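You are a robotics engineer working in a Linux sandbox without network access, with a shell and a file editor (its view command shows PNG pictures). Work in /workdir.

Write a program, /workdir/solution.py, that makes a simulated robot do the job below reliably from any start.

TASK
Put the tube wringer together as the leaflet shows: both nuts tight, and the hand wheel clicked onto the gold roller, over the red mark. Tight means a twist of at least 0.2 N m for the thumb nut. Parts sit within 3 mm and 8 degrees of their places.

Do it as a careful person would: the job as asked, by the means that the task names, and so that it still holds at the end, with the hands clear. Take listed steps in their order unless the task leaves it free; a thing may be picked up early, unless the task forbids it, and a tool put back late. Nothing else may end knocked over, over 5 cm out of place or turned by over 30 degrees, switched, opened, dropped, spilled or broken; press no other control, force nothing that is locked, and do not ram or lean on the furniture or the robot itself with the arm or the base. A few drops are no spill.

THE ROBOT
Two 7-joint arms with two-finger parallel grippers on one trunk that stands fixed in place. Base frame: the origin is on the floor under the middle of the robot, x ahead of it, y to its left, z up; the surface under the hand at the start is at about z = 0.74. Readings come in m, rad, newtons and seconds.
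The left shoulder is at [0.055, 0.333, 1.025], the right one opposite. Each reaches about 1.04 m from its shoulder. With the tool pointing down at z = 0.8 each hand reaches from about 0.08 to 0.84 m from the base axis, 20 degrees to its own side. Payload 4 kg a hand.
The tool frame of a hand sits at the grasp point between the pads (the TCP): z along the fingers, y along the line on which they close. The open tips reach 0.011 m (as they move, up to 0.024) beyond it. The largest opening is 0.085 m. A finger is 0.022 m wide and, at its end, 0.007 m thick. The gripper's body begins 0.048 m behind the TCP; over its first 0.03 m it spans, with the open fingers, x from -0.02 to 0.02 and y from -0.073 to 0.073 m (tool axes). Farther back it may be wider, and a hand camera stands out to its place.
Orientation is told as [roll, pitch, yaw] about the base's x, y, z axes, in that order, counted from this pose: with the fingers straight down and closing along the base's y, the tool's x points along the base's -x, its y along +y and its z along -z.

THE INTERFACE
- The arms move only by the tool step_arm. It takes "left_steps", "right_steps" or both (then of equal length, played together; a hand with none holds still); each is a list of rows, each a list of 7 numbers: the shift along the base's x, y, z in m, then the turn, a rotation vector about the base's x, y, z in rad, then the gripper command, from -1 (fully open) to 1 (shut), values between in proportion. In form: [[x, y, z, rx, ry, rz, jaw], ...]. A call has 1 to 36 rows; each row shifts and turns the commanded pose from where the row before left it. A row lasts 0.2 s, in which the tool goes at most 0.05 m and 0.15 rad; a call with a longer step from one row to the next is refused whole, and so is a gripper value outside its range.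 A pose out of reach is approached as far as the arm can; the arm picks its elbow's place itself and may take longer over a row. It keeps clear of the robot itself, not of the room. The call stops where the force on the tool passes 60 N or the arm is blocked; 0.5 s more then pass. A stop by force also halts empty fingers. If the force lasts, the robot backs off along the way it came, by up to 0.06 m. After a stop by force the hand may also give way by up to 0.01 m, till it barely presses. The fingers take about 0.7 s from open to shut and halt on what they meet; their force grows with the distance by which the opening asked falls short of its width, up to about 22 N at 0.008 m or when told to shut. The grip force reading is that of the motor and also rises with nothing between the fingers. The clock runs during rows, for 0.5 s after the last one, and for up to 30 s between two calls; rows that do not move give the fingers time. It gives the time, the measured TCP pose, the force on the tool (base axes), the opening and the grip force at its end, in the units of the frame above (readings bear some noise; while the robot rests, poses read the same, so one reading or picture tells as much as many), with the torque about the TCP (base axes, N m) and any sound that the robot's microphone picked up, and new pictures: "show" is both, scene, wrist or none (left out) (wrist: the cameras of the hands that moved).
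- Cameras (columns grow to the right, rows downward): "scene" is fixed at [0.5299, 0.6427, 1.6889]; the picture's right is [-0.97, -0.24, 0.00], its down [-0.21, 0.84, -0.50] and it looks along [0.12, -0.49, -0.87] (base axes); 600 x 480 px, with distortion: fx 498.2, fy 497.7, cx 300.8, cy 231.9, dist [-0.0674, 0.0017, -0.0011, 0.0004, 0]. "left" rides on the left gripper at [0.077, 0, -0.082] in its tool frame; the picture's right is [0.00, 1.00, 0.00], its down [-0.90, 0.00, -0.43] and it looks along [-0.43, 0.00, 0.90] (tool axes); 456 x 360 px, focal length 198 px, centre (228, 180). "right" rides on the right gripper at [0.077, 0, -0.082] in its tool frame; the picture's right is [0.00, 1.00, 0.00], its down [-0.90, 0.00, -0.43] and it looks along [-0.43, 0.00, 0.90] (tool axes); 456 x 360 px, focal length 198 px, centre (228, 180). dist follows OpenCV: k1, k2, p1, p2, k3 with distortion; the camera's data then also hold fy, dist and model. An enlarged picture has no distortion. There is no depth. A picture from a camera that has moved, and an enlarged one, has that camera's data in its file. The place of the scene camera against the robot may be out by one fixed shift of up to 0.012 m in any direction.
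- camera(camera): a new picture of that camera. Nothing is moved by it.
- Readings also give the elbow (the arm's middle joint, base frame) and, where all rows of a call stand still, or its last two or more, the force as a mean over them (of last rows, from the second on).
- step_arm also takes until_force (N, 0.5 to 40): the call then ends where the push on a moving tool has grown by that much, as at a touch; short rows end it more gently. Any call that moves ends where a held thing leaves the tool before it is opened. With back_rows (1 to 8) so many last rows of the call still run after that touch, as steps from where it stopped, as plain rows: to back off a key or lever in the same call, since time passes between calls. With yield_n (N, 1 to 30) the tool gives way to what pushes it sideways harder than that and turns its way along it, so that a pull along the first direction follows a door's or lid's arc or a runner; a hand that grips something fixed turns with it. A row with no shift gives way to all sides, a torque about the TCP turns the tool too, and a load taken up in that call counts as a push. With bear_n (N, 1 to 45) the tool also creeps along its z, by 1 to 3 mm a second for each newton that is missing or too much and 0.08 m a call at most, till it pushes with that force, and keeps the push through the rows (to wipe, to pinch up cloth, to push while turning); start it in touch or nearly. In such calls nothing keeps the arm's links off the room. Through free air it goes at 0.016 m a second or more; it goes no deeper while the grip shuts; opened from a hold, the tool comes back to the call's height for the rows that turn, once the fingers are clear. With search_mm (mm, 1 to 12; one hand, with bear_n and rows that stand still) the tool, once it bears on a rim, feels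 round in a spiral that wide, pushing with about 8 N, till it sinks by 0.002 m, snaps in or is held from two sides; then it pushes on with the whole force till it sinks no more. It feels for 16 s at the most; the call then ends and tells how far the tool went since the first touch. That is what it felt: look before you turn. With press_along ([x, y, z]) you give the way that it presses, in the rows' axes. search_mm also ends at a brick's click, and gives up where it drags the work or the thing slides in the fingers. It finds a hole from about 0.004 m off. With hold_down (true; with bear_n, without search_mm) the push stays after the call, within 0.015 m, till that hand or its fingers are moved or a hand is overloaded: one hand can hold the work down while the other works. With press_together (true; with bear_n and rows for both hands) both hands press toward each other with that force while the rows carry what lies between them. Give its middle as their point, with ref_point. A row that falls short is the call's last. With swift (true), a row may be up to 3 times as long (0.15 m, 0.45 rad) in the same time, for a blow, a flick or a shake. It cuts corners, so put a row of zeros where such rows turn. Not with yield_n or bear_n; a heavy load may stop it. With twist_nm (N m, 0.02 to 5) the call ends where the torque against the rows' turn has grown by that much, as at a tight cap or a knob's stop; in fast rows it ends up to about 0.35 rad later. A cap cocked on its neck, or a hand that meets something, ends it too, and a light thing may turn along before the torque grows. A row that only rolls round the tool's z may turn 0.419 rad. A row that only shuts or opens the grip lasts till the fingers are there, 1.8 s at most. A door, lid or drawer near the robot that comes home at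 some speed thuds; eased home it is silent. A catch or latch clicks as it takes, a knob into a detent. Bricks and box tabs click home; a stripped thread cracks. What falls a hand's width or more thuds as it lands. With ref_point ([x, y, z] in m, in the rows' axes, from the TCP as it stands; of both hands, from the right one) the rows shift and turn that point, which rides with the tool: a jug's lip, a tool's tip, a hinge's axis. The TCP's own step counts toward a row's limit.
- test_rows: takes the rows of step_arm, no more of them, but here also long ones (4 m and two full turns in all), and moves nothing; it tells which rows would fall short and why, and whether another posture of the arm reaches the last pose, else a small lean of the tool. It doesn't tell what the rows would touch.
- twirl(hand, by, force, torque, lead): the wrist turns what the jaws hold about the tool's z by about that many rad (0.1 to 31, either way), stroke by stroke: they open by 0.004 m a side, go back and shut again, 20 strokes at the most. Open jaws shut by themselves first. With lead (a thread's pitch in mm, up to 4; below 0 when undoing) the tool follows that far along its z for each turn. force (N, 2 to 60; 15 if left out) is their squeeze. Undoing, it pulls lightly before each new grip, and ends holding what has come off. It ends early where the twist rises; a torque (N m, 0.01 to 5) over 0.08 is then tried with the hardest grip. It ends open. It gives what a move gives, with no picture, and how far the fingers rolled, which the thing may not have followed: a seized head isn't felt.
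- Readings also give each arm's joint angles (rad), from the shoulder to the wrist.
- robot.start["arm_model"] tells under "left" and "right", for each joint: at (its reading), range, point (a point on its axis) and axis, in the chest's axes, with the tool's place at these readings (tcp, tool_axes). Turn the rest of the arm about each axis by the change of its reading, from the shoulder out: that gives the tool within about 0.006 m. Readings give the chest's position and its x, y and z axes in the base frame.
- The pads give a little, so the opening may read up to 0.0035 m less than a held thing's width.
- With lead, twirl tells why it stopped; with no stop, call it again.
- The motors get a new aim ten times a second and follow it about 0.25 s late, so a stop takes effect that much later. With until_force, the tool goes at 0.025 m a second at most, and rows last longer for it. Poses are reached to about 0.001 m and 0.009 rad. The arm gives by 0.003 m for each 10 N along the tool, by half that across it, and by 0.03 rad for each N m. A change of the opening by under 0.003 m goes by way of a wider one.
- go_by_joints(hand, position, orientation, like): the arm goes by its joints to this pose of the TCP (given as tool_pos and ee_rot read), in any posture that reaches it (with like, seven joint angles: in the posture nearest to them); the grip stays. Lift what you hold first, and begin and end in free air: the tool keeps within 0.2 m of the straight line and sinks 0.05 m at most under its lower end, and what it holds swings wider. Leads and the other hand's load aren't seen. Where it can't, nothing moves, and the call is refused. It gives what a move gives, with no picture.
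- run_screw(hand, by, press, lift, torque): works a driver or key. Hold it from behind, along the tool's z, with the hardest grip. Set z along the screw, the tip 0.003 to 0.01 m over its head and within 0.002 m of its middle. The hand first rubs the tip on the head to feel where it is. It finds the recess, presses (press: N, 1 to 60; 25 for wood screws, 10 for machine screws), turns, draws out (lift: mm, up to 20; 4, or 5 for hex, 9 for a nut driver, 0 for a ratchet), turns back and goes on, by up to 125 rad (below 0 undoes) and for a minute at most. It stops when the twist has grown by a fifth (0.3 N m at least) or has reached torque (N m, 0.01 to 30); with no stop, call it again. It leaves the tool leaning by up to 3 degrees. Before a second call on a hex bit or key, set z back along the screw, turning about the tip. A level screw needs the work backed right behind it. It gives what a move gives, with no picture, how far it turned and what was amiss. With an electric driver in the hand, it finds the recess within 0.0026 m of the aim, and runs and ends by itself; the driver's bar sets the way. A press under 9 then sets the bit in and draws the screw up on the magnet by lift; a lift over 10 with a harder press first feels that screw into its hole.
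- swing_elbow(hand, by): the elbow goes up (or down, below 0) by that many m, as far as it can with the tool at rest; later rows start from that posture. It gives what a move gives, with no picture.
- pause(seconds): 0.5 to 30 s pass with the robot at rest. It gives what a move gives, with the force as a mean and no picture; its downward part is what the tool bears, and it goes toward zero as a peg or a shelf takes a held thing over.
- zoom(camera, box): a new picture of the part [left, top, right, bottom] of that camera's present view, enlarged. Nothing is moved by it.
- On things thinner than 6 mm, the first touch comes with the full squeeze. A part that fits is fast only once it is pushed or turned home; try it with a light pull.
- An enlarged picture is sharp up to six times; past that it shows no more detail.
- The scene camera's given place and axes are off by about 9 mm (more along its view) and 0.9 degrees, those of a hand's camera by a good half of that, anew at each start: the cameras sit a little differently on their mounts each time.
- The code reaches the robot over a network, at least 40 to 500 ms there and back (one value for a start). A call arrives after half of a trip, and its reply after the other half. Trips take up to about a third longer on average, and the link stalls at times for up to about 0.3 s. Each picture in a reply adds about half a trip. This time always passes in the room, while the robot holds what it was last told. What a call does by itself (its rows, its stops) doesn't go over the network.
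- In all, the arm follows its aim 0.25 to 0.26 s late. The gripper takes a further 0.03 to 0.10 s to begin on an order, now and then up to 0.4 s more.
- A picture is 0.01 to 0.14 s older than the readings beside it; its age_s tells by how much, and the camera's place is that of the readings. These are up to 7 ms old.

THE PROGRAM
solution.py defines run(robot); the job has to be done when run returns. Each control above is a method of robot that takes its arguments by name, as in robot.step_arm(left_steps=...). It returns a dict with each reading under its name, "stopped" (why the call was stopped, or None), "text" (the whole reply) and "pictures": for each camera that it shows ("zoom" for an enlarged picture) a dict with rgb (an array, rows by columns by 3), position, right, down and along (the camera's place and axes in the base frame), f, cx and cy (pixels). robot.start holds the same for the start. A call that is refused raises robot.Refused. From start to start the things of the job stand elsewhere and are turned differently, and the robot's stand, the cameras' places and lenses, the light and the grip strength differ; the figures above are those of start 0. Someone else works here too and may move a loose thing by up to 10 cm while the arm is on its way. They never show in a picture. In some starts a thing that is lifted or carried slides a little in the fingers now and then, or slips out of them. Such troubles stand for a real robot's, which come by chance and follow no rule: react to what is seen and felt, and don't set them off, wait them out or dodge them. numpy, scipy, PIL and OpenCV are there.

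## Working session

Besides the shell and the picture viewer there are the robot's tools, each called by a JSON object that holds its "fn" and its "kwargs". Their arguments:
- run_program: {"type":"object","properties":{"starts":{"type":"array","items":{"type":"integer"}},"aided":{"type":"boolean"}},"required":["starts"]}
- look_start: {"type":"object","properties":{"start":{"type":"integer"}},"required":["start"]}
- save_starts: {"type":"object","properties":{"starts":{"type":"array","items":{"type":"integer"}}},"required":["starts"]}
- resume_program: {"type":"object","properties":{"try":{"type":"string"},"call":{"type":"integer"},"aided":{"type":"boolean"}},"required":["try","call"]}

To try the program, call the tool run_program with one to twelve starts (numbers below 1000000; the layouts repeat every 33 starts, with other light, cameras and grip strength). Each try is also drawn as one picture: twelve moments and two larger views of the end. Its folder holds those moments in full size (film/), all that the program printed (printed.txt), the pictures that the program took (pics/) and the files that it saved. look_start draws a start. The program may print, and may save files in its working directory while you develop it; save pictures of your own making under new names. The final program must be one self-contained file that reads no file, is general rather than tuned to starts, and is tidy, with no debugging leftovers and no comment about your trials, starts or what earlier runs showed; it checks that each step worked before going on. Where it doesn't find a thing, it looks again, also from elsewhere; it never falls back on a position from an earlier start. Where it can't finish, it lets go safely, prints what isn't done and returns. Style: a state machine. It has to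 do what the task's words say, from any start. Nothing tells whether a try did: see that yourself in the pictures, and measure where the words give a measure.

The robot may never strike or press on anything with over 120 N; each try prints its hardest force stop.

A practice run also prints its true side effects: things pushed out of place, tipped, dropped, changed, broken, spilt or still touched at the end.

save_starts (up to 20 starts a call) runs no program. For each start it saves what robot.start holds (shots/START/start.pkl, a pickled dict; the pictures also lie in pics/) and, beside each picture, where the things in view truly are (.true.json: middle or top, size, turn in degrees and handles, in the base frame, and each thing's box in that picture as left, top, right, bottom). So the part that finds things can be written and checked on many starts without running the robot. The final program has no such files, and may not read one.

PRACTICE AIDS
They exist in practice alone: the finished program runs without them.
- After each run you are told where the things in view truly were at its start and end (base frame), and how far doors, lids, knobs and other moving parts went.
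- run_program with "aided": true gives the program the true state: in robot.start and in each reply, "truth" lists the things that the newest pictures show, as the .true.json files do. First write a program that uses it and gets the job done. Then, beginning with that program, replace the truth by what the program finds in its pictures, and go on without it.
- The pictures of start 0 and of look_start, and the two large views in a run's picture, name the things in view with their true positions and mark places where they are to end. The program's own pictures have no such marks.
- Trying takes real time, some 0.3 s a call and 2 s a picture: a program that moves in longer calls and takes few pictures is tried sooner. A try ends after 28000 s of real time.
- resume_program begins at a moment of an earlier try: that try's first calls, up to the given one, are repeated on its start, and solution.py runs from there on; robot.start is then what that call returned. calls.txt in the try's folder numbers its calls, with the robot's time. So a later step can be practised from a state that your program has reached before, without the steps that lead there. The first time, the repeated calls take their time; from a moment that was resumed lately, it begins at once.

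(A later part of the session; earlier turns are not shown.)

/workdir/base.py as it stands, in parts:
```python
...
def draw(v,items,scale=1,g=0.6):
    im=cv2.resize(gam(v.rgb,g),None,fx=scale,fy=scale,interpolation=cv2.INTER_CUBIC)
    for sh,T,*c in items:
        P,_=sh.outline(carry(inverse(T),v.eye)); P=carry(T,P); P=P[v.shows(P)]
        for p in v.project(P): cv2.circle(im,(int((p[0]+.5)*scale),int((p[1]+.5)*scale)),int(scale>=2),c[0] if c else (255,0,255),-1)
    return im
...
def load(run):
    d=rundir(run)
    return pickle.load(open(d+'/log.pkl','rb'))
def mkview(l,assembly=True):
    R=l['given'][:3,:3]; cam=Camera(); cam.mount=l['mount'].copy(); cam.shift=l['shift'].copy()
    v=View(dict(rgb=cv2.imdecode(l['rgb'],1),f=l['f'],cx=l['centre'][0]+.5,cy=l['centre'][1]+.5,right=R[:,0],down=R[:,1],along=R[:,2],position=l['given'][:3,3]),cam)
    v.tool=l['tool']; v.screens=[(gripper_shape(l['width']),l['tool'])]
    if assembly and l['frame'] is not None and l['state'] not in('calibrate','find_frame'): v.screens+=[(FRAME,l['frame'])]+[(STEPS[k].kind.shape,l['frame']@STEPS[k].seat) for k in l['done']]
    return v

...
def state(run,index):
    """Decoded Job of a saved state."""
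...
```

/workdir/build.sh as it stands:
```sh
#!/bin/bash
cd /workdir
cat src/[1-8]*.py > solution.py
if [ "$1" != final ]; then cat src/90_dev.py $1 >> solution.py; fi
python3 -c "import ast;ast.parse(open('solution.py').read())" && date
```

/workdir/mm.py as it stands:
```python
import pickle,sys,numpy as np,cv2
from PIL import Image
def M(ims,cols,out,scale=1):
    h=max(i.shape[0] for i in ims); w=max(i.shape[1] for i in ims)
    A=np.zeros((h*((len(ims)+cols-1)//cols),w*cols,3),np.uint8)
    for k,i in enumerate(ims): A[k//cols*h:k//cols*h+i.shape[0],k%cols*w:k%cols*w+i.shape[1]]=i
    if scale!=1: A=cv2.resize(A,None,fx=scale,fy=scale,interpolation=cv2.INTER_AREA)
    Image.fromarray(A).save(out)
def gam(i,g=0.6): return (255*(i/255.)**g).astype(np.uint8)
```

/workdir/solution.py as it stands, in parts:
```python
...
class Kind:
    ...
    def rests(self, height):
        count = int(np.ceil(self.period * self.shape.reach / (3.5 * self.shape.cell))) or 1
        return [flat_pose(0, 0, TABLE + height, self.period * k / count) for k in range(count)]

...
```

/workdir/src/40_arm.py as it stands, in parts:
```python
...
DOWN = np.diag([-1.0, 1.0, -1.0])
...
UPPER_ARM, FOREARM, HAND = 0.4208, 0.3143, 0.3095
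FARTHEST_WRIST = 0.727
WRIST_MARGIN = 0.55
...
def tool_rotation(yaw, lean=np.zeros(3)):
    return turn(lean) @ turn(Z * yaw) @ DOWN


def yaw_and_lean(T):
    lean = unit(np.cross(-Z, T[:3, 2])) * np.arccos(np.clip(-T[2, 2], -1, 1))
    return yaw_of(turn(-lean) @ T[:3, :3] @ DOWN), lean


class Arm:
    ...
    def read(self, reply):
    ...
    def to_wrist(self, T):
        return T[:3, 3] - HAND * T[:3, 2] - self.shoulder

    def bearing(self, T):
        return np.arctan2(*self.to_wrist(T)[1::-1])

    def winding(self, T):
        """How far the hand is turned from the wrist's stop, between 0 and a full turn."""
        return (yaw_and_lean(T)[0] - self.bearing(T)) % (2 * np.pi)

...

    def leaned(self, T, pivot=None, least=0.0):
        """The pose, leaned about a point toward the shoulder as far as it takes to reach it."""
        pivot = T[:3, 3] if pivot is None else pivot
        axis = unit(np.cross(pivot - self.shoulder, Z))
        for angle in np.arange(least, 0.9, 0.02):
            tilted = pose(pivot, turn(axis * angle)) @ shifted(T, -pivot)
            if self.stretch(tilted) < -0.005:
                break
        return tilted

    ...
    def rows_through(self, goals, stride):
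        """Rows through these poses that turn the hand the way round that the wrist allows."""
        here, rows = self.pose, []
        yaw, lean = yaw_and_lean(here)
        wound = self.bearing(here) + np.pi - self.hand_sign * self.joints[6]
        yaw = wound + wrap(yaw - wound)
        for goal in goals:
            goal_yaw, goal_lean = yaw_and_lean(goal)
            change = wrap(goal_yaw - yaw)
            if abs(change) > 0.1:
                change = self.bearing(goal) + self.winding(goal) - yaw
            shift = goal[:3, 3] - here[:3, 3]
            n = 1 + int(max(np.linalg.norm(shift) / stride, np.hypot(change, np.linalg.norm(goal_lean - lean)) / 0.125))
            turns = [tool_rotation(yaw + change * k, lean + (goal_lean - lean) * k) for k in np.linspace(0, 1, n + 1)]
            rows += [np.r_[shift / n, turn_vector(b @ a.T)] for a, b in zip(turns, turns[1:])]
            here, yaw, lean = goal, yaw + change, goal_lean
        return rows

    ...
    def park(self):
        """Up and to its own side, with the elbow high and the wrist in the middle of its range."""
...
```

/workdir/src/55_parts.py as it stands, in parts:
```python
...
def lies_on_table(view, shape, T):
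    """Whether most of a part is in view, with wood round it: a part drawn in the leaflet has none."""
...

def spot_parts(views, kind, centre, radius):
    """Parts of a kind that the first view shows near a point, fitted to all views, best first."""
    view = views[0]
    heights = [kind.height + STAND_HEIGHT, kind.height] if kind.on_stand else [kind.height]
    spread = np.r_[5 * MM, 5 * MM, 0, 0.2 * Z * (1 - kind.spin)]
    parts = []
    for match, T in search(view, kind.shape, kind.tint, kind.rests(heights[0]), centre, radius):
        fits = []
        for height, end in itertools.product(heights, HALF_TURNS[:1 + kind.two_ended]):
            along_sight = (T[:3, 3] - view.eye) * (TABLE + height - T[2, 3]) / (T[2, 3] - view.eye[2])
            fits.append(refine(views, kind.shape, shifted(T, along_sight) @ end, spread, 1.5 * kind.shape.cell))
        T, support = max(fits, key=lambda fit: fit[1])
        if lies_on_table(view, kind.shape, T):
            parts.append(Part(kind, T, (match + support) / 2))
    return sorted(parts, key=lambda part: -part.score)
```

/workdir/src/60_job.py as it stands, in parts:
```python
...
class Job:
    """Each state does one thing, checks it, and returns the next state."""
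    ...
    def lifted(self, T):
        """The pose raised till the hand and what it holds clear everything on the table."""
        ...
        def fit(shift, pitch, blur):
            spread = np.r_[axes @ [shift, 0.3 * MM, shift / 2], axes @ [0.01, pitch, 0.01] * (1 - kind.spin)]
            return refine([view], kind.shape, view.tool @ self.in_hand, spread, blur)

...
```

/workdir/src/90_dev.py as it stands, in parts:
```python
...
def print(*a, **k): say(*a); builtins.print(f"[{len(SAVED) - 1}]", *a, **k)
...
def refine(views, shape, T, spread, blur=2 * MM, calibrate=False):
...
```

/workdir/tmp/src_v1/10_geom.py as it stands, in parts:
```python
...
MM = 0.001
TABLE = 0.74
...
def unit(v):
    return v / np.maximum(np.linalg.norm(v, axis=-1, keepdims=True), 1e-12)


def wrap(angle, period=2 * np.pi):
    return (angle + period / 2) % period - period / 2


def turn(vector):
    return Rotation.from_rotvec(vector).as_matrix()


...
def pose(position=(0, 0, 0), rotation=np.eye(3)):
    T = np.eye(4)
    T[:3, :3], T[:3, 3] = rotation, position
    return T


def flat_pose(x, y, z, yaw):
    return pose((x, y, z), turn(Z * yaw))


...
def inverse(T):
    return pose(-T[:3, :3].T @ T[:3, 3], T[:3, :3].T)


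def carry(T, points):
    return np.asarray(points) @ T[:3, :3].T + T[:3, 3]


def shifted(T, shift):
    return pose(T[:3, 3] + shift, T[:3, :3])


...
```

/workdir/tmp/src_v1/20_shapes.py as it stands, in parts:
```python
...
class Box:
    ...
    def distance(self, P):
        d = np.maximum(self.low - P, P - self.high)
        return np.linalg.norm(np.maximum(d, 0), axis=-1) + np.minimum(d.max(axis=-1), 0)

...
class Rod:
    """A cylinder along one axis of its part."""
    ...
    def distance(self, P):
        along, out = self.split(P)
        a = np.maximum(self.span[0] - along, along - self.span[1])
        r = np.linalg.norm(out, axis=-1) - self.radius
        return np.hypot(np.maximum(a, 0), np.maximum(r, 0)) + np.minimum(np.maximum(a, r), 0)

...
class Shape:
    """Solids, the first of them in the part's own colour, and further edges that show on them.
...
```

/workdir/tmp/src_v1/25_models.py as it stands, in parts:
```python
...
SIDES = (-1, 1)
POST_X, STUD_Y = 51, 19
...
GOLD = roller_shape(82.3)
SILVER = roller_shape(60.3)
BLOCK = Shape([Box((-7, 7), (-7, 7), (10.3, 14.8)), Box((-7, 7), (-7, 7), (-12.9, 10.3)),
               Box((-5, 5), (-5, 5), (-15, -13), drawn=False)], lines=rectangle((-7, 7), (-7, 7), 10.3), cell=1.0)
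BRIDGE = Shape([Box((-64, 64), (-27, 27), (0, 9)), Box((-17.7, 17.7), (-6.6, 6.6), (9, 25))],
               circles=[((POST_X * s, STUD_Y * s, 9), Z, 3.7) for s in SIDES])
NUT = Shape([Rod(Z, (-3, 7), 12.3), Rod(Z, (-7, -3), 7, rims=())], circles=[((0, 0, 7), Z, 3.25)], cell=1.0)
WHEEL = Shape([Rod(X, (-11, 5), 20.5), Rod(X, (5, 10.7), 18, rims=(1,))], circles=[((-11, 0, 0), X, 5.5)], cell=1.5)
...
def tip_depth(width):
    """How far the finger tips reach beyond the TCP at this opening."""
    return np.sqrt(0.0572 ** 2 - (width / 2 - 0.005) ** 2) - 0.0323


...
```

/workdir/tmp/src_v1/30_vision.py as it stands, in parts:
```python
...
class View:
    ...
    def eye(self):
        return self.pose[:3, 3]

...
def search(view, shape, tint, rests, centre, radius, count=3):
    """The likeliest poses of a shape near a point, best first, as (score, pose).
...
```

```bash
cd /workdir && cp -r src tmp/src_v2 && python3 - <<'E'
import re
p='src/25_models.py'; s=open(p).read()
s=s.replace('''NUT = Shape([Rod(Z, (-3, 7), 12.3), Rod(Z, (-7, -3), 7, rims=())], circles=[((0, 0, 7), Z, 3.25)], cell=1.0)''',
'''NUT = Shape([Rod(Z, (-3, 7), 12.3), Rod(Z, (-7, -3), 6.5)], circles=[((0, 0, 7 * s), Z, 3.25) for s in SIDES],
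            cell=1.0)''')
open(p,'w').write(s)

p='src/40_arm.py'; s=open(p).read()
a=s.index('    def winding(self, T):'); b=s.index('    def leaned(')
s=s[:a]+'''    def forearm(self, T):
        """Its direction with the elbow up."""
        out = self.to_wrist(T)
        far = np.linalg.norm(out)
        droop = np.arccos(np.clip((far ** 2 + FOREARM ** 2 - UPPER_ARM ** 2) / (2 * far * FOREARM), -1, 1))
        return turn(unit(np.cross(Z, out)) * droop) @ unit(out)

    def hinge(self, T):
        """The axis about which the wrist bends, and how far the forearm is rolled for that."""
        hinge, level = unit(np.cross(self.forearm(T), T[:3, 2])), unit(np.cross(Z, self.to_wrist(T)))
        return np.copysign(1, hinge @ level) * hinge, np.arccos(min(abs(hinge @ level), 1))

    def winding(self, T):
        """How far the hand is turned from the wrist's stop, between 0 and a full turn."""
        x, y, _ = self.hinge(T)[0] @ T[:3, :3]
        return np.arctan2(-x, y) % (2 * np.pi)

    def stretch(self, T):
        """Above 0 where the wrist is too far away or too sharply bent."""
        far = np.linalg.norm(self.to_wrist(T))
        if far > FARTHEST_WRIST:
            return far - FARTHEST_WRIST
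        bend = np.arccos(np.clip(self.forearm(T) @ T[:3, 2], -1, 1))
        return max(far - FARTHEST_WRIST, 0.28 - far, 0.1 * (bend - 1.93))

    def strain(self, T):
        """How awkward a pose is for this arm; infinite where it can't take it."""
        stretch = self.stretch(T)
        spare = np.pi - abs(self.winding(T) - np.pi) if stretch < 0 else 0
        if spare < WRIST_MARGIN:
            return np.inf
        return (np.linalg.norm(yaw_and_lean(T)[1]) + 8 * max(stretch + 0.025, 0) + 0.6 * max(1.1 - spare, 0)
                + max(self.hinge(T)[1] - 0.7, 0))

'''+s[b:]
s=s.replace('''                change = self.bearing(goal) + self.winding(goal) - yaw
''','''                wound = self.bearing(goal) + self.winding(goal)
                change = wound + wrap(goal_yaw - wound) - yaw
''')
open(p,'w').write(s)
E
cat > tmp/x2.py <<'E'

def start(self):
    for arm in self.arms: arm.park()
    rng = np.random.default_rng(1); out = []; shown = 0
    while len(out) < 400:
        arm = self.arms[rng.integers(2)]
        a = rng.uniform(0, 2 * np.pi); lean = rng.uniform(0.45, 1.1)
        T = pose((rng.uniform(0.33, 0.8), rng.uniform(-0.3, 0.3), 0.765), tool_rotation(rng.uniform(0, 6.28), lean * np.array([np.cos(a), np.sin(a), 0])))
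        if arm.strain(T) == np.inf: continue
        self.arm = arm
        rows = arm.rows_through([self.lifted(T), T], 0.045)
        if len(rows) > 36: continue
        r = self.robot.test_rows(**{arm.side + '_steps': [[*map(float, row), -1.0] for row in rows]})
        out.append((arm.side, T, arm.strain(T), r['text'], {k: v for k, v in r.items() if k != 'text'} if len(out) < 3 else None))
    pickle.dump(out, open('tests.pkl', 'wb'))
    return None
Job.start = start
E
./build.sh tmp/x2.py
```

```text
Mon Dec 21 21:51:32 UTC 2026
```

{"fn": "run_program", "kwargs": {"starts": [2]}}

```text
start 2: the program ran to its end; ended at 134 s after 402 calls; force stops 0; side effects: none; picture: runs/012_start2/film.png
truly, at the start (base frame, m): gold roller middle [0.597, -0.257, 0.761], turned 72.0 degrees; silver roller middle [0.644, -0.211, 0.761], turned 42.0 degrees; pressure block middle [0.448, -0.043, 0.755], turned 54.0 degrees; pressure block middle [0.733, 0.022, 0.755], turned -156.0 degrees; wringer bridge middle [0.575, 0.311, 0.752], turned -32.0 degrees; hand wheel middle [0.704, -0.17, 0.769], turned -145.0 degrees; thumb nut middle [0.496, -0.024, 0.747], turned 27.0 degrees; thumb nut middle [0.505, 0.045, 0.747], turned -168.0 degrees
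truly, at the end (base frame, m): gold roller middle [0.597, -0.257, 0.761], turned 72.0 degrees; silver roller middle [0.644, -0.211, 0.761], turned 42.0 degrees; pressure block middle [0.448, -0.043, 0.755], turned 54.0 degrees; pressure block middle [0.733, 0.022, 0.755], turned -156.0 degrees; wringer bridge middle [0.575, 0.311, 0.752], turned -32.0 degrees; hand wheel middle [0.704, -0.17, 0.769], turned -145.0 degrees; thumb nut middle [0.496, -0.024, 0.747], turned 27.0 degrees; thumb nut middle [0.505, 0.045, 0.747], turned -168.0 degrees; blue painting middle [0.526, -0.55, 0.748], turned -86.0 degrees; green painting middle [0.656, -0.55, 0.748], turned -93.0 degrees; crimson swatch middle [0.604, 0.677, 0.75], turned -96.0 degrees
```

```bash
cd /workdir && cat > t13.py <<'E'
from base import *
import collections,re
out=pickle.load(open('runs/012_start2/tests.pkl','rb'))
print(out[0][3]); print(out[0][4].keys(), out[0][4].get('stopped'))
c=collections.Counter(re.sub(r'[-\d.]+','#',o[3])[:260] for o in out)
for k,v in c.most_common(8): print(v,k)
j=state('10:2',10); A={a.side:a for a in j.arms}
rows=[]
for side,T,st,text,_ in out:
    a=A[side]; bad='short' in text and 'no row' not in text.lower()
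    rows.append((bad,st,a.hinge(T)[1],np.arccos(a.forearm(T)@T[:3,2]),np.pi-abs(a.winding(T)-np.pi),np.linalg.norm(a.to_wrist(T)),np.linalg.norm(yaw_and_lean(T)[1])))
R=np.array(rows,float); print(R[:,0].mean()); print(R[R[:,0]==1][:40].round(2))
E
python3 t13.py
```

```text
every row is in reach
dict_keys(['stopped', 'every row is in reach', 'pictures']) None
400 every row is in reach
0.0
[]
```

```bash
cd /workdir && cat > src/50_kinds.py <<'E'


# ---------------------------------------------------------------- the parts, and how each is held

STAND = Shape([Box((-60, 60), (-40, 40), (0, 8))])
STAND_HEIGHT = 8 * MM


def spins(axis, degrees):
    return [pose(rotation=turn(axis * np.radians(angle))) for angle in degrees]


def grasps(width, contact, leans, *floors, across=Y):
    """Poses of the tool on a part, as (opening, pose), with the pads over the contact (mm).

    Each floor (normal, level) is a plane in the part's axes that no corner of the pads may pass.
    """
    found = []
    for lean, flip in itertools.product(np.radians(leans), (0, np.pi)):
        R = turn(across * lean) @ turn(Z * (flip + np.arctan2(-across[0], across[1]))) @ DOWN
        tip = np.array(contact) + 9 * R[:, 2]
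        for normal, level in floors:
            tip = tip + normal * max(level - tip @ normal + 11 * abs(R[:, 0] @ normal), 0)
        found.append((width * MM, pose(tip * MM - R[:, 2] * tip_depth(width * MM), R)))
    return found


@dataclass(eq=False)
class Rest:
    """A way in which a part can lie on the table."""
    tipped: np.ndarray       # the turn from its usual way, a rotation vector in degrees
    height: float            # of its origin, mm
    period: float            # the least turn about the vertical that leaves it looking much the same, degrees
    turns: list              # turns that make no difference to its use
    grasps: list
    two_ended: bool = False  # half a turn changes its look only a little
    onward: int = 0          # the way in which it is set down next

    def at(self, x, y, level, yaw):
        return flat_pose(x, y, TABLE + level + self.height * MM, yaw) @ pose(rotation=turn(np.radians(self.tipped)))

    def nearest(self, T, other):
        """The equivalent of a pose that is turned most like another."""
        return max((T @ S for S in self.turns), key=lambda option: np.sum(option[:3, :3] * other[:3, :3]))


@dataclass(eq=False)
class Kind:
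    name: str
    shape: Shape
    tint: Callable
    spin: np.ndarray         # the axis about which it is round, or zeros
    crown: float             # how far it stands out from its origin, against the way it is pushed in, mm
    rests: list              # the usual one first
    on_stand: bool = False


ZERO = np.zeros(3)
AS_IS = [pose()]
ROLLS = spins(X, range(-42, 43, 7))
HALF_TURNS = spins(Z, (0, 180))
QUARTER_TURNS = spins(Z, range(0, 360, 90))
ROUND_X, ROUND_Z = spins(X, range(0, 360, 15)), spins(Z, range(0, 360, 10))
ROLLER_GRASPS = grasps(25.4, (0, 0, 0), (0,), (Z, -7))

GOLD_ROLLER = Kind("gold roller", GOLD, yellowness, X, 12.7, on_stand=True, rests=[
    Rest(ZERO, 12.9, 180, ROLLS, ROLLER_GRASPS, two_ended=True)])
SILVER_ROLLER = Kind("silver roller", SILVER, greyness, X, 12.7, on_stand=True, rests=[
    Rest(ZERO, 12.9, 180, [a @ b for a in HALF_TURNS for b in ROLLS], ROLLER_GRASPS)])
PRESSURE_BLOCK = Kind("pressure block", BLOCK, blackness, ZERO, 14.8, [
    Rest(ZERO, 15, 90, QUARTER_TURNS, grasps(14, (0, 0, 9.5), range(-36, 37, 6), (Z, 2.5))),
    Rest(-90 * Y, 7, 360, AS_IS, grasps(14, (0, 0, 3), range(35, 56, 5), (X, -5), (Z, -13))),
    Rest(180 * Y, 14.8, 90, QUARTER_TURNS, grasps(14, (0, 0, -3), range(125, 146, 5), (X, -6.7), (-Z, -12)),
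         onward=1)])
WRINGER_BRIDGE = Kind("bridge", BRIDGE, blackness, ZERO, 25, [
    Rest(ZERO, 0, 180, HALF_TURNS, grasps(13.5, (0, 0, 18), range(-30, 31, 6), (Z, 11))
         + grasps(35.5, (0, 0, 18), range(-30, 31, 6), (Z, 11), across=X)),
    Rest(-90 * X, 27, 360, AS_IS, grasps(35.5, (0, 0, 18), range(35, 56, 5), (Z, 11), across=X))])
THUMB_NUT = Kind("thumb nut", NUT, yellowness, Z, 7, [
    Rest(ZERO, 7, 0, ROUND_Z, grasps(24.6, (0, 0, 2), (0, 3, 6, 9, 14, 20, 26, 32, 38), (Z, -4.5))),
    Rest(-90 * Y, 12.4, 180, AS_IS, grasps(24.6, (0, 0, 2), range(35, 56, 5), (X, -10), (Z, -6.5)), two_ended=True),
    Rest(180 * Y, 7, 0, ROUND_Z, grasps(24.6, (0, 0, 2), (122, 126, 130), (X, -12), (-Z, -5.5)), onward=1)])
HAND_WHEEL = Kind("hand wheel", WHEEL, redness, X, 10.7, on_stand=True, rests=[
    Rest(ZERO, 20.8, 180, ROLLS, grasps(41, (-2, 0, 0), range(16, 49, 8), (Z, -13)), two_ended=True),
    Rest(-90 * Y, 11, 0, ROUND_X, grasps(41, (-3, 0, 0), range(35, 56, 5), (X, -9), (Z, -19))),
    Rest(90 * Y, 10.7, 0, ROUND_X, grasps(41, (-3, 0, 0), range(-55, -34, 5), (-X, -8.5), (Z, -19)))])
KINDS = (GOLD_ROLLER, SILVER_ROLLER, PRESSURE_BLOCK, WRINGER_BRIDGE, THUMB_NUT, HAND_WHEEL)


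@dataclass(eq=False)
class Step:
    kind: Kind
    place: tuple             # of the part's origin in the frame's axes, mm
    travel: tuple            # from its place back to where it first meets the frame, mm
    short: float = 0         # how far from its place it stops when merely pushed, mm

    @property
    def seat(self):
        return pose(np.array(self.place) * MM)


STEPS = (
    Step(GOLD_ROLLER, (0, 0, 35.4), (0, 0, 60)),
    Step(SILVER_ROLLER, (0, 0, 61.4), (0, 0, 34)),
    *(Step(PRESSURE_BLOCK, (POST_X * s, 0, 81.4), (0, 0, 15.6)) for s in SIDES),
    Step(WRINGER_BRIDGE, (0, 0, 96.5), (0, 0, 19.5)),
    *(Step(THUMB_NUT, (POST_X * s, STUD_Y * s, 112.5), (0, 0, 10.5), 6.6) for s in SIDES),
    Step(HAND_WHEEL, (79, 0, 35.4), (15, 0, 0)),
)


@dataclass(eq=False)
class Part:
    kind: Kind
    rest: Rest
    pose: np.ndarray
    score: float = 1.0

    @property
    def fallen(self):
        return self.rest is not self.kind.rests[0]

    @property
    def level(self):
        """The height above the table of what it lies on."""
        return self.pose[2, 3] - TABLE - self.rest.height * MM

    def gap_to(self, other):
        """From this part's middle to the other's surface."""
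        return other.kind.shape.distance(carry(inverse(other.pose), self.pose[:3, 3]))


@functools.lru_cache(maxsize=None)
def hand_spheres(opening):
    """Spheres (centres, radii) in the tool's axes that cover the hand, with room to spare on all but the pads."""
    gap, tip = opening / 2 / MM, tip_depth(opening) / MM
    spheres = [(83, 0, -92, 27), (58, -25, -165, 30), (58, 25, -165, 30)]
    spheres += [(0, 0, z, 46) for z in range(-115, -330, -35)]
    spheres += [(0, y, z, 25) for y in np.linspace(-1, 1, 7) * (38 + 0.36 * gap) for z in (-66, -88)]
    for s in SIDES:
        spheres += [(x, s * y, z, 10) for x in (-14, 14) for y in (52, 68) for z in (-68, -82, -96)]
        spheres += [(x, s * (gap + y), tip - z, 0) for x in np.linspace(-11, 11, 6) for y in (0, 3.5, 7)
                    for z in (0, 4, 8, 14, 21, 28, 35)]
        spheres += [(x, s * (gap + y), tip - z, 13) for x in (-8, 8) for y, z in ((7, 47), (20, 51), (5, 60), (24, 62))]
    spheres = np.array(spheres) * MM
    return spheres[:, :3], spheres[:, 3]


def clearance(tool, opening, obstacles):
    centres, radii = hand_spheres(round(opening, 3))
    centres = carry(tool, centres)
    gap = (centres[:, 2] - TABLE - radii).min()
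    for shape, T in obstacles:
        local = carry(inverse(T), centres)
        near = np.linalg.norm(local, axis=1) < shape.reach + radii + 0.015
        if near.any():
            gap = min(gap, (shape.distance(local[near]) - radii[near]).min())
    return gap


def backed(tool, distance):
    return shifted(tool, -distance * tool[:3, 2])


def foremost_tip(rotation, direction):
    """From the TCP to the place on the shut finger tips that leads when they go this way."""
    corners = np.array([(x * 11 * MM, y * 7 * MM, tip_depth(0)) for x in SIDES for y in SIDES]) @ rotation.T
    lead = corners @ direction
    middle = np.average(corners, axis=0, weights=np.exp((lead - lead.max()) / (1.5 * MM)))
    return middle + direction * (lead.max() - middle @ direction)
E
python3 - <<'E'
p='/workdir/src/55_parts.py'; s=open(p).read()
a=s.index('def spot_parts(')
s=s[:a]+'''def spot_parts(views, kind, rests, centre, radius):
    """Parts of a kind that the first view shows near a point, fitted to all views, best first."""
    view, shape, parts = views[0], kind.shape, []
    for rest in rests:
        levels = (STAND_HEIGHT, 0) if kind.on_stand and rest is kind.rests[0] else (0, STAND_HEIGHT)
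        count = int(np.ceil(np.radians(rest.period) * shape.reach / (3.5 * shape.cell))) or 1
        poses = [rest.at(0, 0, levels[0], np.radians(rest.period) * k / count) for k in range(count)]
        up = np.abs(poses[0][2, :3])
        spread = np.r_[5 * MM * (1 - up), 0.2 * up * (1 - kind.spin)]
        for match, found in search(view, shape, kind.tint, poses, centre, radius):
            fits = []
            for level, end in itertools.product(levels, HALF_TURNS[:1 + rest.two_ended]):
                along_sight = (found[:3, 3] - view.eye) * (level - levels[0]) / (found[2, 3] - view.eye[2])
                start = pose(found[:3, 3] + along_sight, end[:3, :3] @ found[:3, :3])
                T, support = refine(views, shape, start, spread, 1.5 * shape.cell)
                fits.append(Part(kind, rest, T, (match + support) / 2 - 0.02 * (level != levels[0])))
            part = max(fits, key=lambda fit: fit.score)
            if lies_on_table(view, shape, part.pose):
                parts.append(part)
    return sorted(parts, key=lambda part: -part.score)
'''
open(p,'w').write(s)
E
cat > t14.py <<'E'
from base import *
def test(run,pairs,kind):
    L=load(run)
    for a,b in pairs:
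        views=[mkview(L[b]),mkview(L[a])]
        T=max(L[b]['fits'],key=lambda f:f[3])[2]
        t=time.time(); r=spot_parts(views,kind,kind.rests,T[:3,3],0.025)
        print(run,a,b,'%.1fs'%(time.time()-t),[(kind.rests.index(p.rest),round(p.score,2),round(p.level*1000)) for p in r][:5])
test('10:7',[(37,38),(45,46),(49,50),(57,58),(65,66),(73,74)],THUMB_NUT)
test('10:4',[(35,36),(43,44),(107,108)],THUMB_NUT)
test('10:0',[(37,38),(41,42)],THUMB_NUT)
test('10:6',[(37,38),(41,42)],THUMB_NUT)
E
python3 t14.py
```

```text
10:7 37 38 2.8s [(0, np.float64(0.94), 0), (2, np.float64(0.6), 8), (1, np.float64(0.51), 0), (1, np.float64(0.17), 0)]
10:7 45 46 4.0s [(0, np.float64(0.98), 0), (2, np.float64(0.6), 0), (1, np.float64(0.5), 0), (1, np.float64(0.18), 0), (1, np.float64(0.16), 0)]
10:7 49 50 4.0s [(2, np.float64(0.88), 0), (0, np.float64(0.83), 0), (1, np.float64(0.44), 0), (1, np.float64(0.21), 0), (1, np.float64(0.2), 0)]
10:7 57 58 4.0s [(2, np.float64(0.91), 0), (0, np.float64(0.85), 0), (1, np.float64(0.45), 0), (1, np.float64(0.34), 8), (1, np.float64(0.21), 0)]
10:7 65 66 3.0s [(0, np.float64(0.88), 0), (2, np.float64(0.53), 0), (1, np.float64(0.45), 0), (1, np.float64(0.17), 0)]
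10:7 73 74 6.0s [(0, np.float64(0.78), 0), (1, np.float64(0.45), 0), (2, np.float64(0.44), 0), (1, np.float64(0.3), 0), (1, np.float64(0.22), 0)]
10:4 35 36 3.6s [(0, np.float64(0.93), 0), (2, np.float64(0.57), 0), (1, np.float64(0.53), 0), (1, np.float64(0.17), 0), (1, np.float64(0.15), 8)]
10:4 43 44 5.3s [(0, np.float64(0.88), 0), (2, np.float64(0.56), 0), (1, np.float64(0.52), 0), (1, np.float64(0.21), 0), (1, np.float64(0.2), 0)]
10:4 107 108 1.8s [(1, np.float64(0.48), 0), (2, np.float64(0.41), 0), (0, np.float64(0.41), 0)]
10:0 37 38 3.6s [(0, np.float64(0.8), 0), (2, np.float64(0.55), 0), (1, np.float64(0.46), 0), (1, np.float64(0.28), 0), (1, np.float64(0.13), 0)]
10:0 41 42 3.9s [(0, np.float64(0.99), 0), (2, np.float64(0.7), 0), (1, np.float64(0.46), 0), (1, np.float64(0.18), 0), (1, np.float64(0.13), 0)]
10:6 37 38 3.6s [(0, np.float64(0.83), 0), (2, np.float64(0.48), 8), (1, np.float64(0.45), 0), (1, np.float64(0.33), 0), (1, np.float64(0.16), 0)]
10:6 41 42 3.6s [(0, np.float64(0.9), 0), (2, np.float64(0.57), 0), (1, np.float64(0.53), 0), (1, np.float64(0.21), 0), (1, np.float64(0.21), 0)]
```

```bash
cd /workdir && cat > t15.py <<'E'
from base import *
L=load('10:4'); views=[mkview(L[108]),mkview(L[107])]
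r=spot_parts(views,THUMB_NUT,THUMB_NUT.rests[1:2],np.array([0.43,-0.02,0.75]),0.025)
L7=load('10:7'); v7=[mkview(L7[50]),mkview(L7[49])]
r7=spot_parts(v7,THUMB_NUT,THUMB_NUT.rests[2:],np.array([0.79,0.06,0.75]),0.025)
print(r[0].pose)
M([draw(v,[(NUT,r[0].pose)],2) for v in views]+[draw(v,[(NUT,r7[0].pose)],2) for v in v7],2,'tmp/a.png')
E
python3 t15.py
```

```text
[[-0.      0.6411 -0.7675  0.4302]
 [ 0.      0.7675  0.6411 -0.0233]
 [ 1.     -0.     -0.      0.7524]
 [ 0.      0.      0.      1.    ]]
```

View /workdir/tmp/a.png

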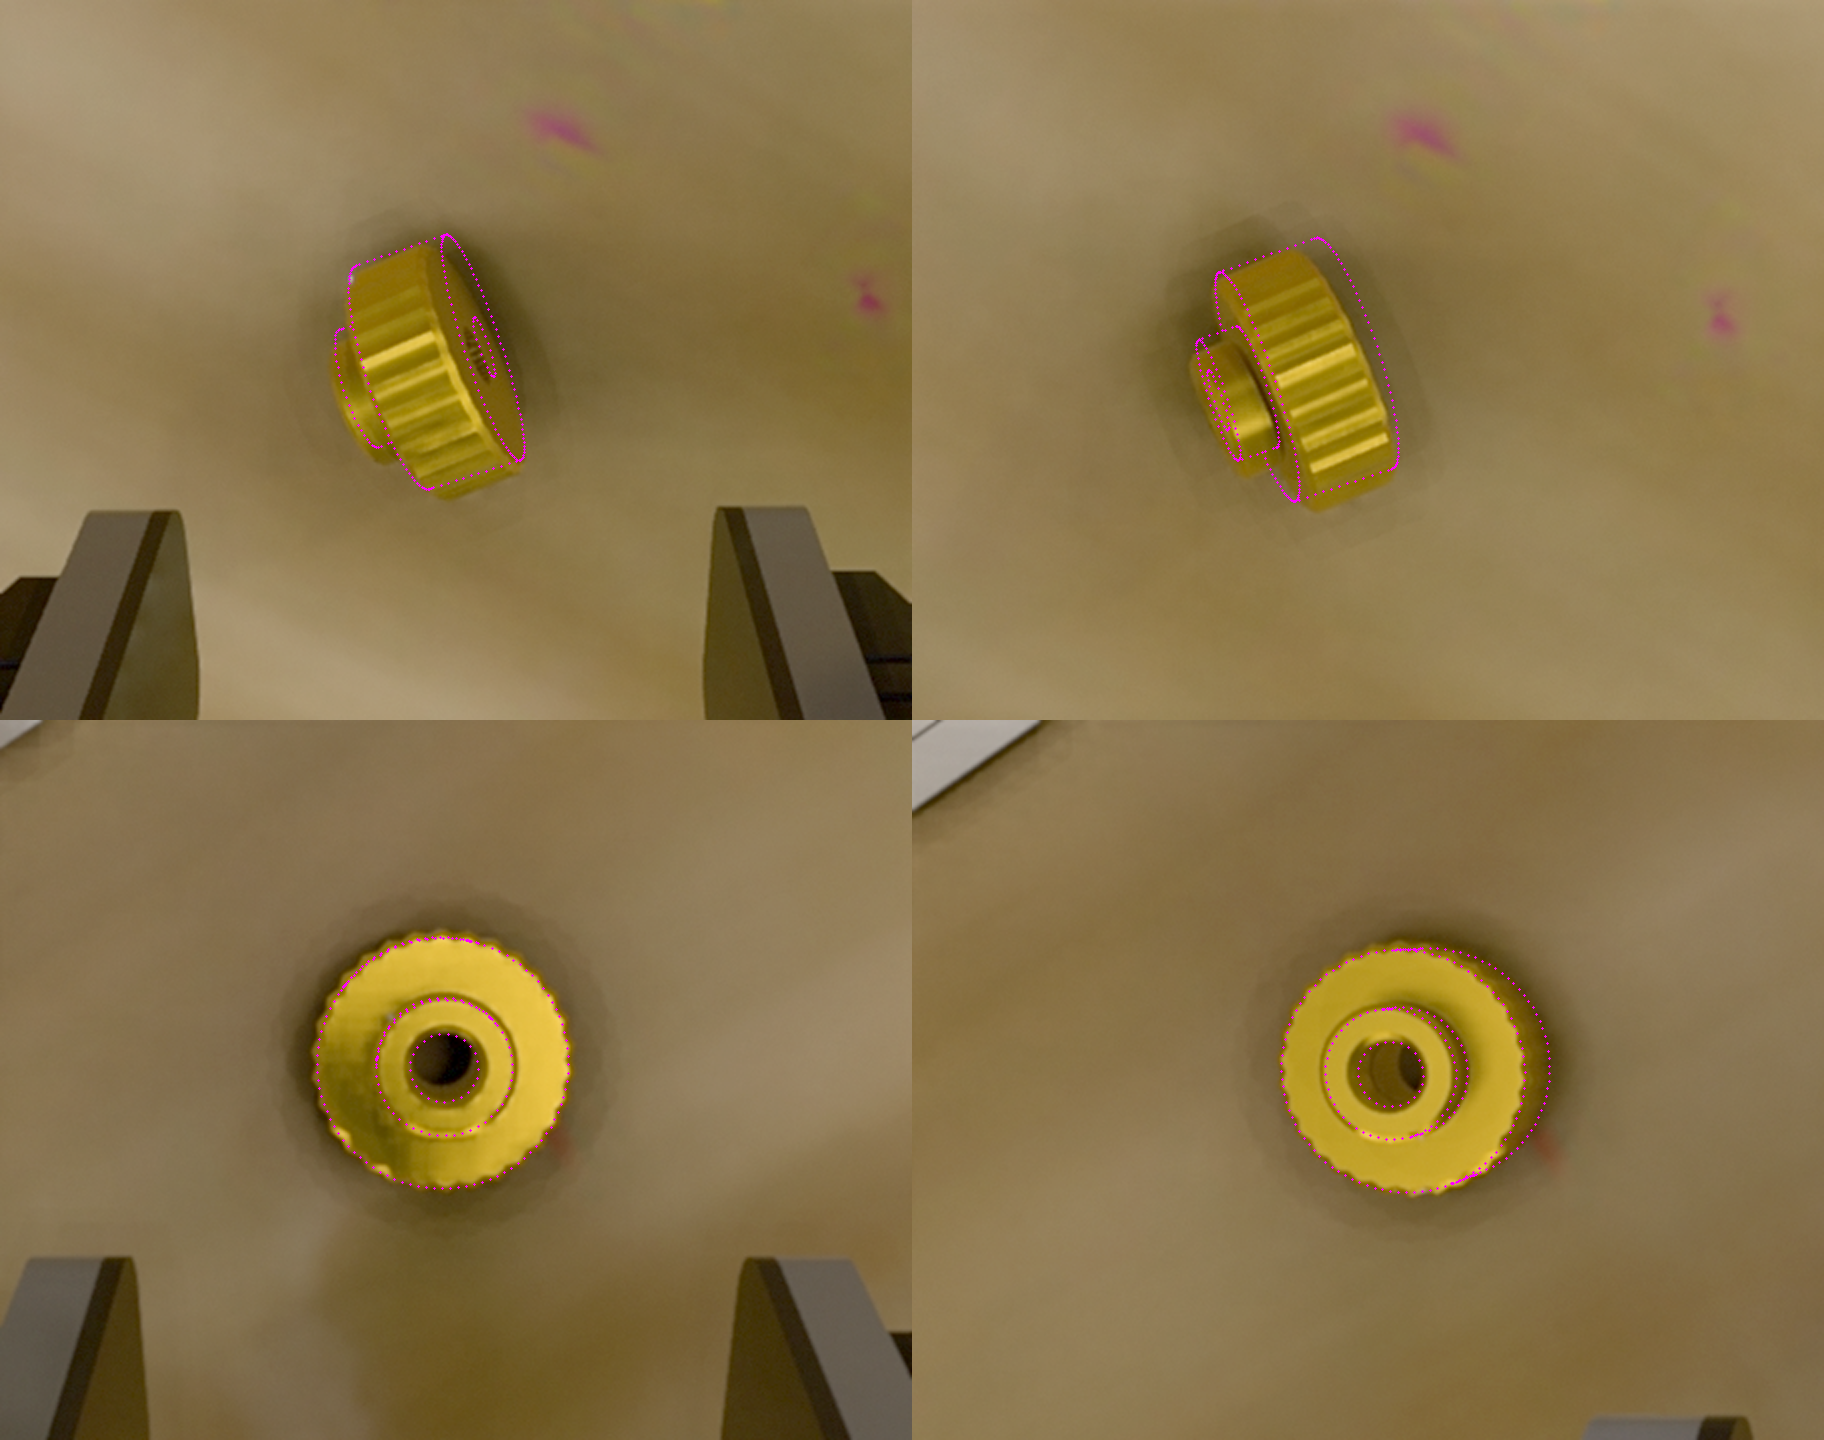

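```bash
cd /workdir && cat > t15.py <<'E'
from base import *
L=load('10:4'); views=[mkview(L[108]),mkview(L[107])]
L7=load('10:7'); v7=[mkview(L7[50]),mkview(L7[49])]; vu=[mkview(L7[46]),mkview(L7[45])]; vh=[mkview(L7[75])]
def mk(zr,R,rh,hb,ht,top=7): return Shape([Rod(Z,(zr,top),R),Rod(Z,(-7,zr),rh)],circles=[((0,0,top),Z,ht),((0,0,-7),Z,hb)],cell=1.0)
R1,R2,R0=THUMB_NUT.rests[1],THUMB_NUT.rests[2],THUMB_NUT.rests[0]
def ev(sh):
    a=max((refine(views,sh,R1.at(0.4305,-0.0225,0,np.radians(y)),np.r_[1*MM,3*MM,3*MM,0.2,0.01,0],2*MM) for y in (-50,-42,-35)),key=lambda f:f[1])
    b=refine(v7,sh,R2.at(0.7899,0.0604,0,0),np.r_[3*MM,3*MM,1*MM,0,0,0],1.5*MM)
    c=refine(vu,sh,R0.at(0.7756,0.1635,0,0),np.r_[3*MM,3*MM,1*MM,0,0,0],1.5*MM)
    return a,b,c
p=[-3,12.3,6.5,3.25,3.25]
for it in range(2):
  for k,vals in enumerate([(-3,-2.5,-2,-1.5,-1),(12.1,12.3,12.5),(6,6.2,6.4,6.6),(3.25,3.6,3.9,4.2),(3,3.25,3.5)]):
    res=[]
    for v in vals:
        q=list(p); q[k]=v; r=ev(mk(*q)); res.append((sum(x[1] for x in r),v,[round(x[1],2) for x in r]))
    p[k]=max(res)[1]; print(k,[(v,s) for _,v,s in res])
print(p); sh=mk(*p); a,b,c=ev(sh); print(a[0],b[0][:3,3],c[0][:3,3])
M([draw(v,[(sh,a[0])],1.5) for v in views]+[draw(v,[(sh,b[0])],1.5) for v in v7[1:]]+[draw(v,[(sh,c[0])],1.5) for v in vu[1:]],2,'tmp/a.png')
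E
python3 t15.py | sed 's/np.float64//g'
```

```text
0 [(-3, [(0.47), (0.62), (0.71)]), (-2.5, [(0.51), (0.62), (0.69)]), (-2, [(0.6), (0.63), (0.65)]), (-1.5, [(0.54), (0.65), (0.62)]), (-1, [(0.49), (0.66), (0.6)])]
1 [(12.1, [(0.62), (0.64), (0.62)]), (12.3, [(0.6), (0.63), (0.65)]), (12.5, [(0.6), (0.6), (0.62)])]
2 [(6, [(0.59), (0.59), (0.65)]), (6.2, [(0.6), (0.63), (0.65)]), (6.4, [(0.6), (0.64), (0.65)]), (6.6, [(0.61), (0.62), (0.65)])]
3 [(3.25, [(0.6), (0.64), (0.65)]), (3.6, [(0.6), (0.66), (0.65)]), (3.9, [(0.6), (0.69), (0.65)]), (4.2, [(0.61), (0.66), (0.65)])]
4 [(3, [(0.61), (0.69), (0.63)]), (3.25, [(0.6), (0.69), (0.65)]), (3.5, [(0.6), (0.69), (0.61)])]
0 [(-3, [(0.48), (0.66), (0.71)]), (-2.5, [(0.52), (0.68), (0.69)]), (-2, [(0.6), (0.69), (0.65)]), (-1.5, [(0.55), (0.7), (0.62)]), (-1, [(0.5), (0.69), (0.6)])]
1 [(12.1, [(0.6), (0.72), (0.62)]), (12.3, [(0.6), (0.69), (0.65)]), (12.5, [(0.6), (0.63), (0.62)])]
2 [(6, [(0.6), (0.69), (0.62)]), (6.2, [(0.6), (0.75), (0.62)]), (6.4, [(0.6), (0.72), (0.62)]), (6.6, [(0.63), (0.69), (0.62)])]
3 [(3.25, [(0.59), (0.69), (0.62)]), (3.6, [(0.59), (0.68), (0.62)]), (3.9, [(0.6), (0.75), (0.62)]), (4.2, [(0.6), (0.71), (0.62)])]
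4 [(3, [(0.6), (0.75), (0.6)]), (3.25, [(0.6), (0.75), (0.62)]), (3.5, [(0.6), (0.75), (0.56)])]
[-2, 12.1, 6.2, 3.9, 3.25]
[[-0.0017  0.5745 -0.8185  0.4315]
 [ 0.0012  0.8185  0.5745 -0.0234]
 [ 1.      0.     -0.0021  0.7523]
 [ 0.      0.      0.      1.    ]] [0.7903 0.0608 0.7485] [0.7758 0.163  0.7481]
```

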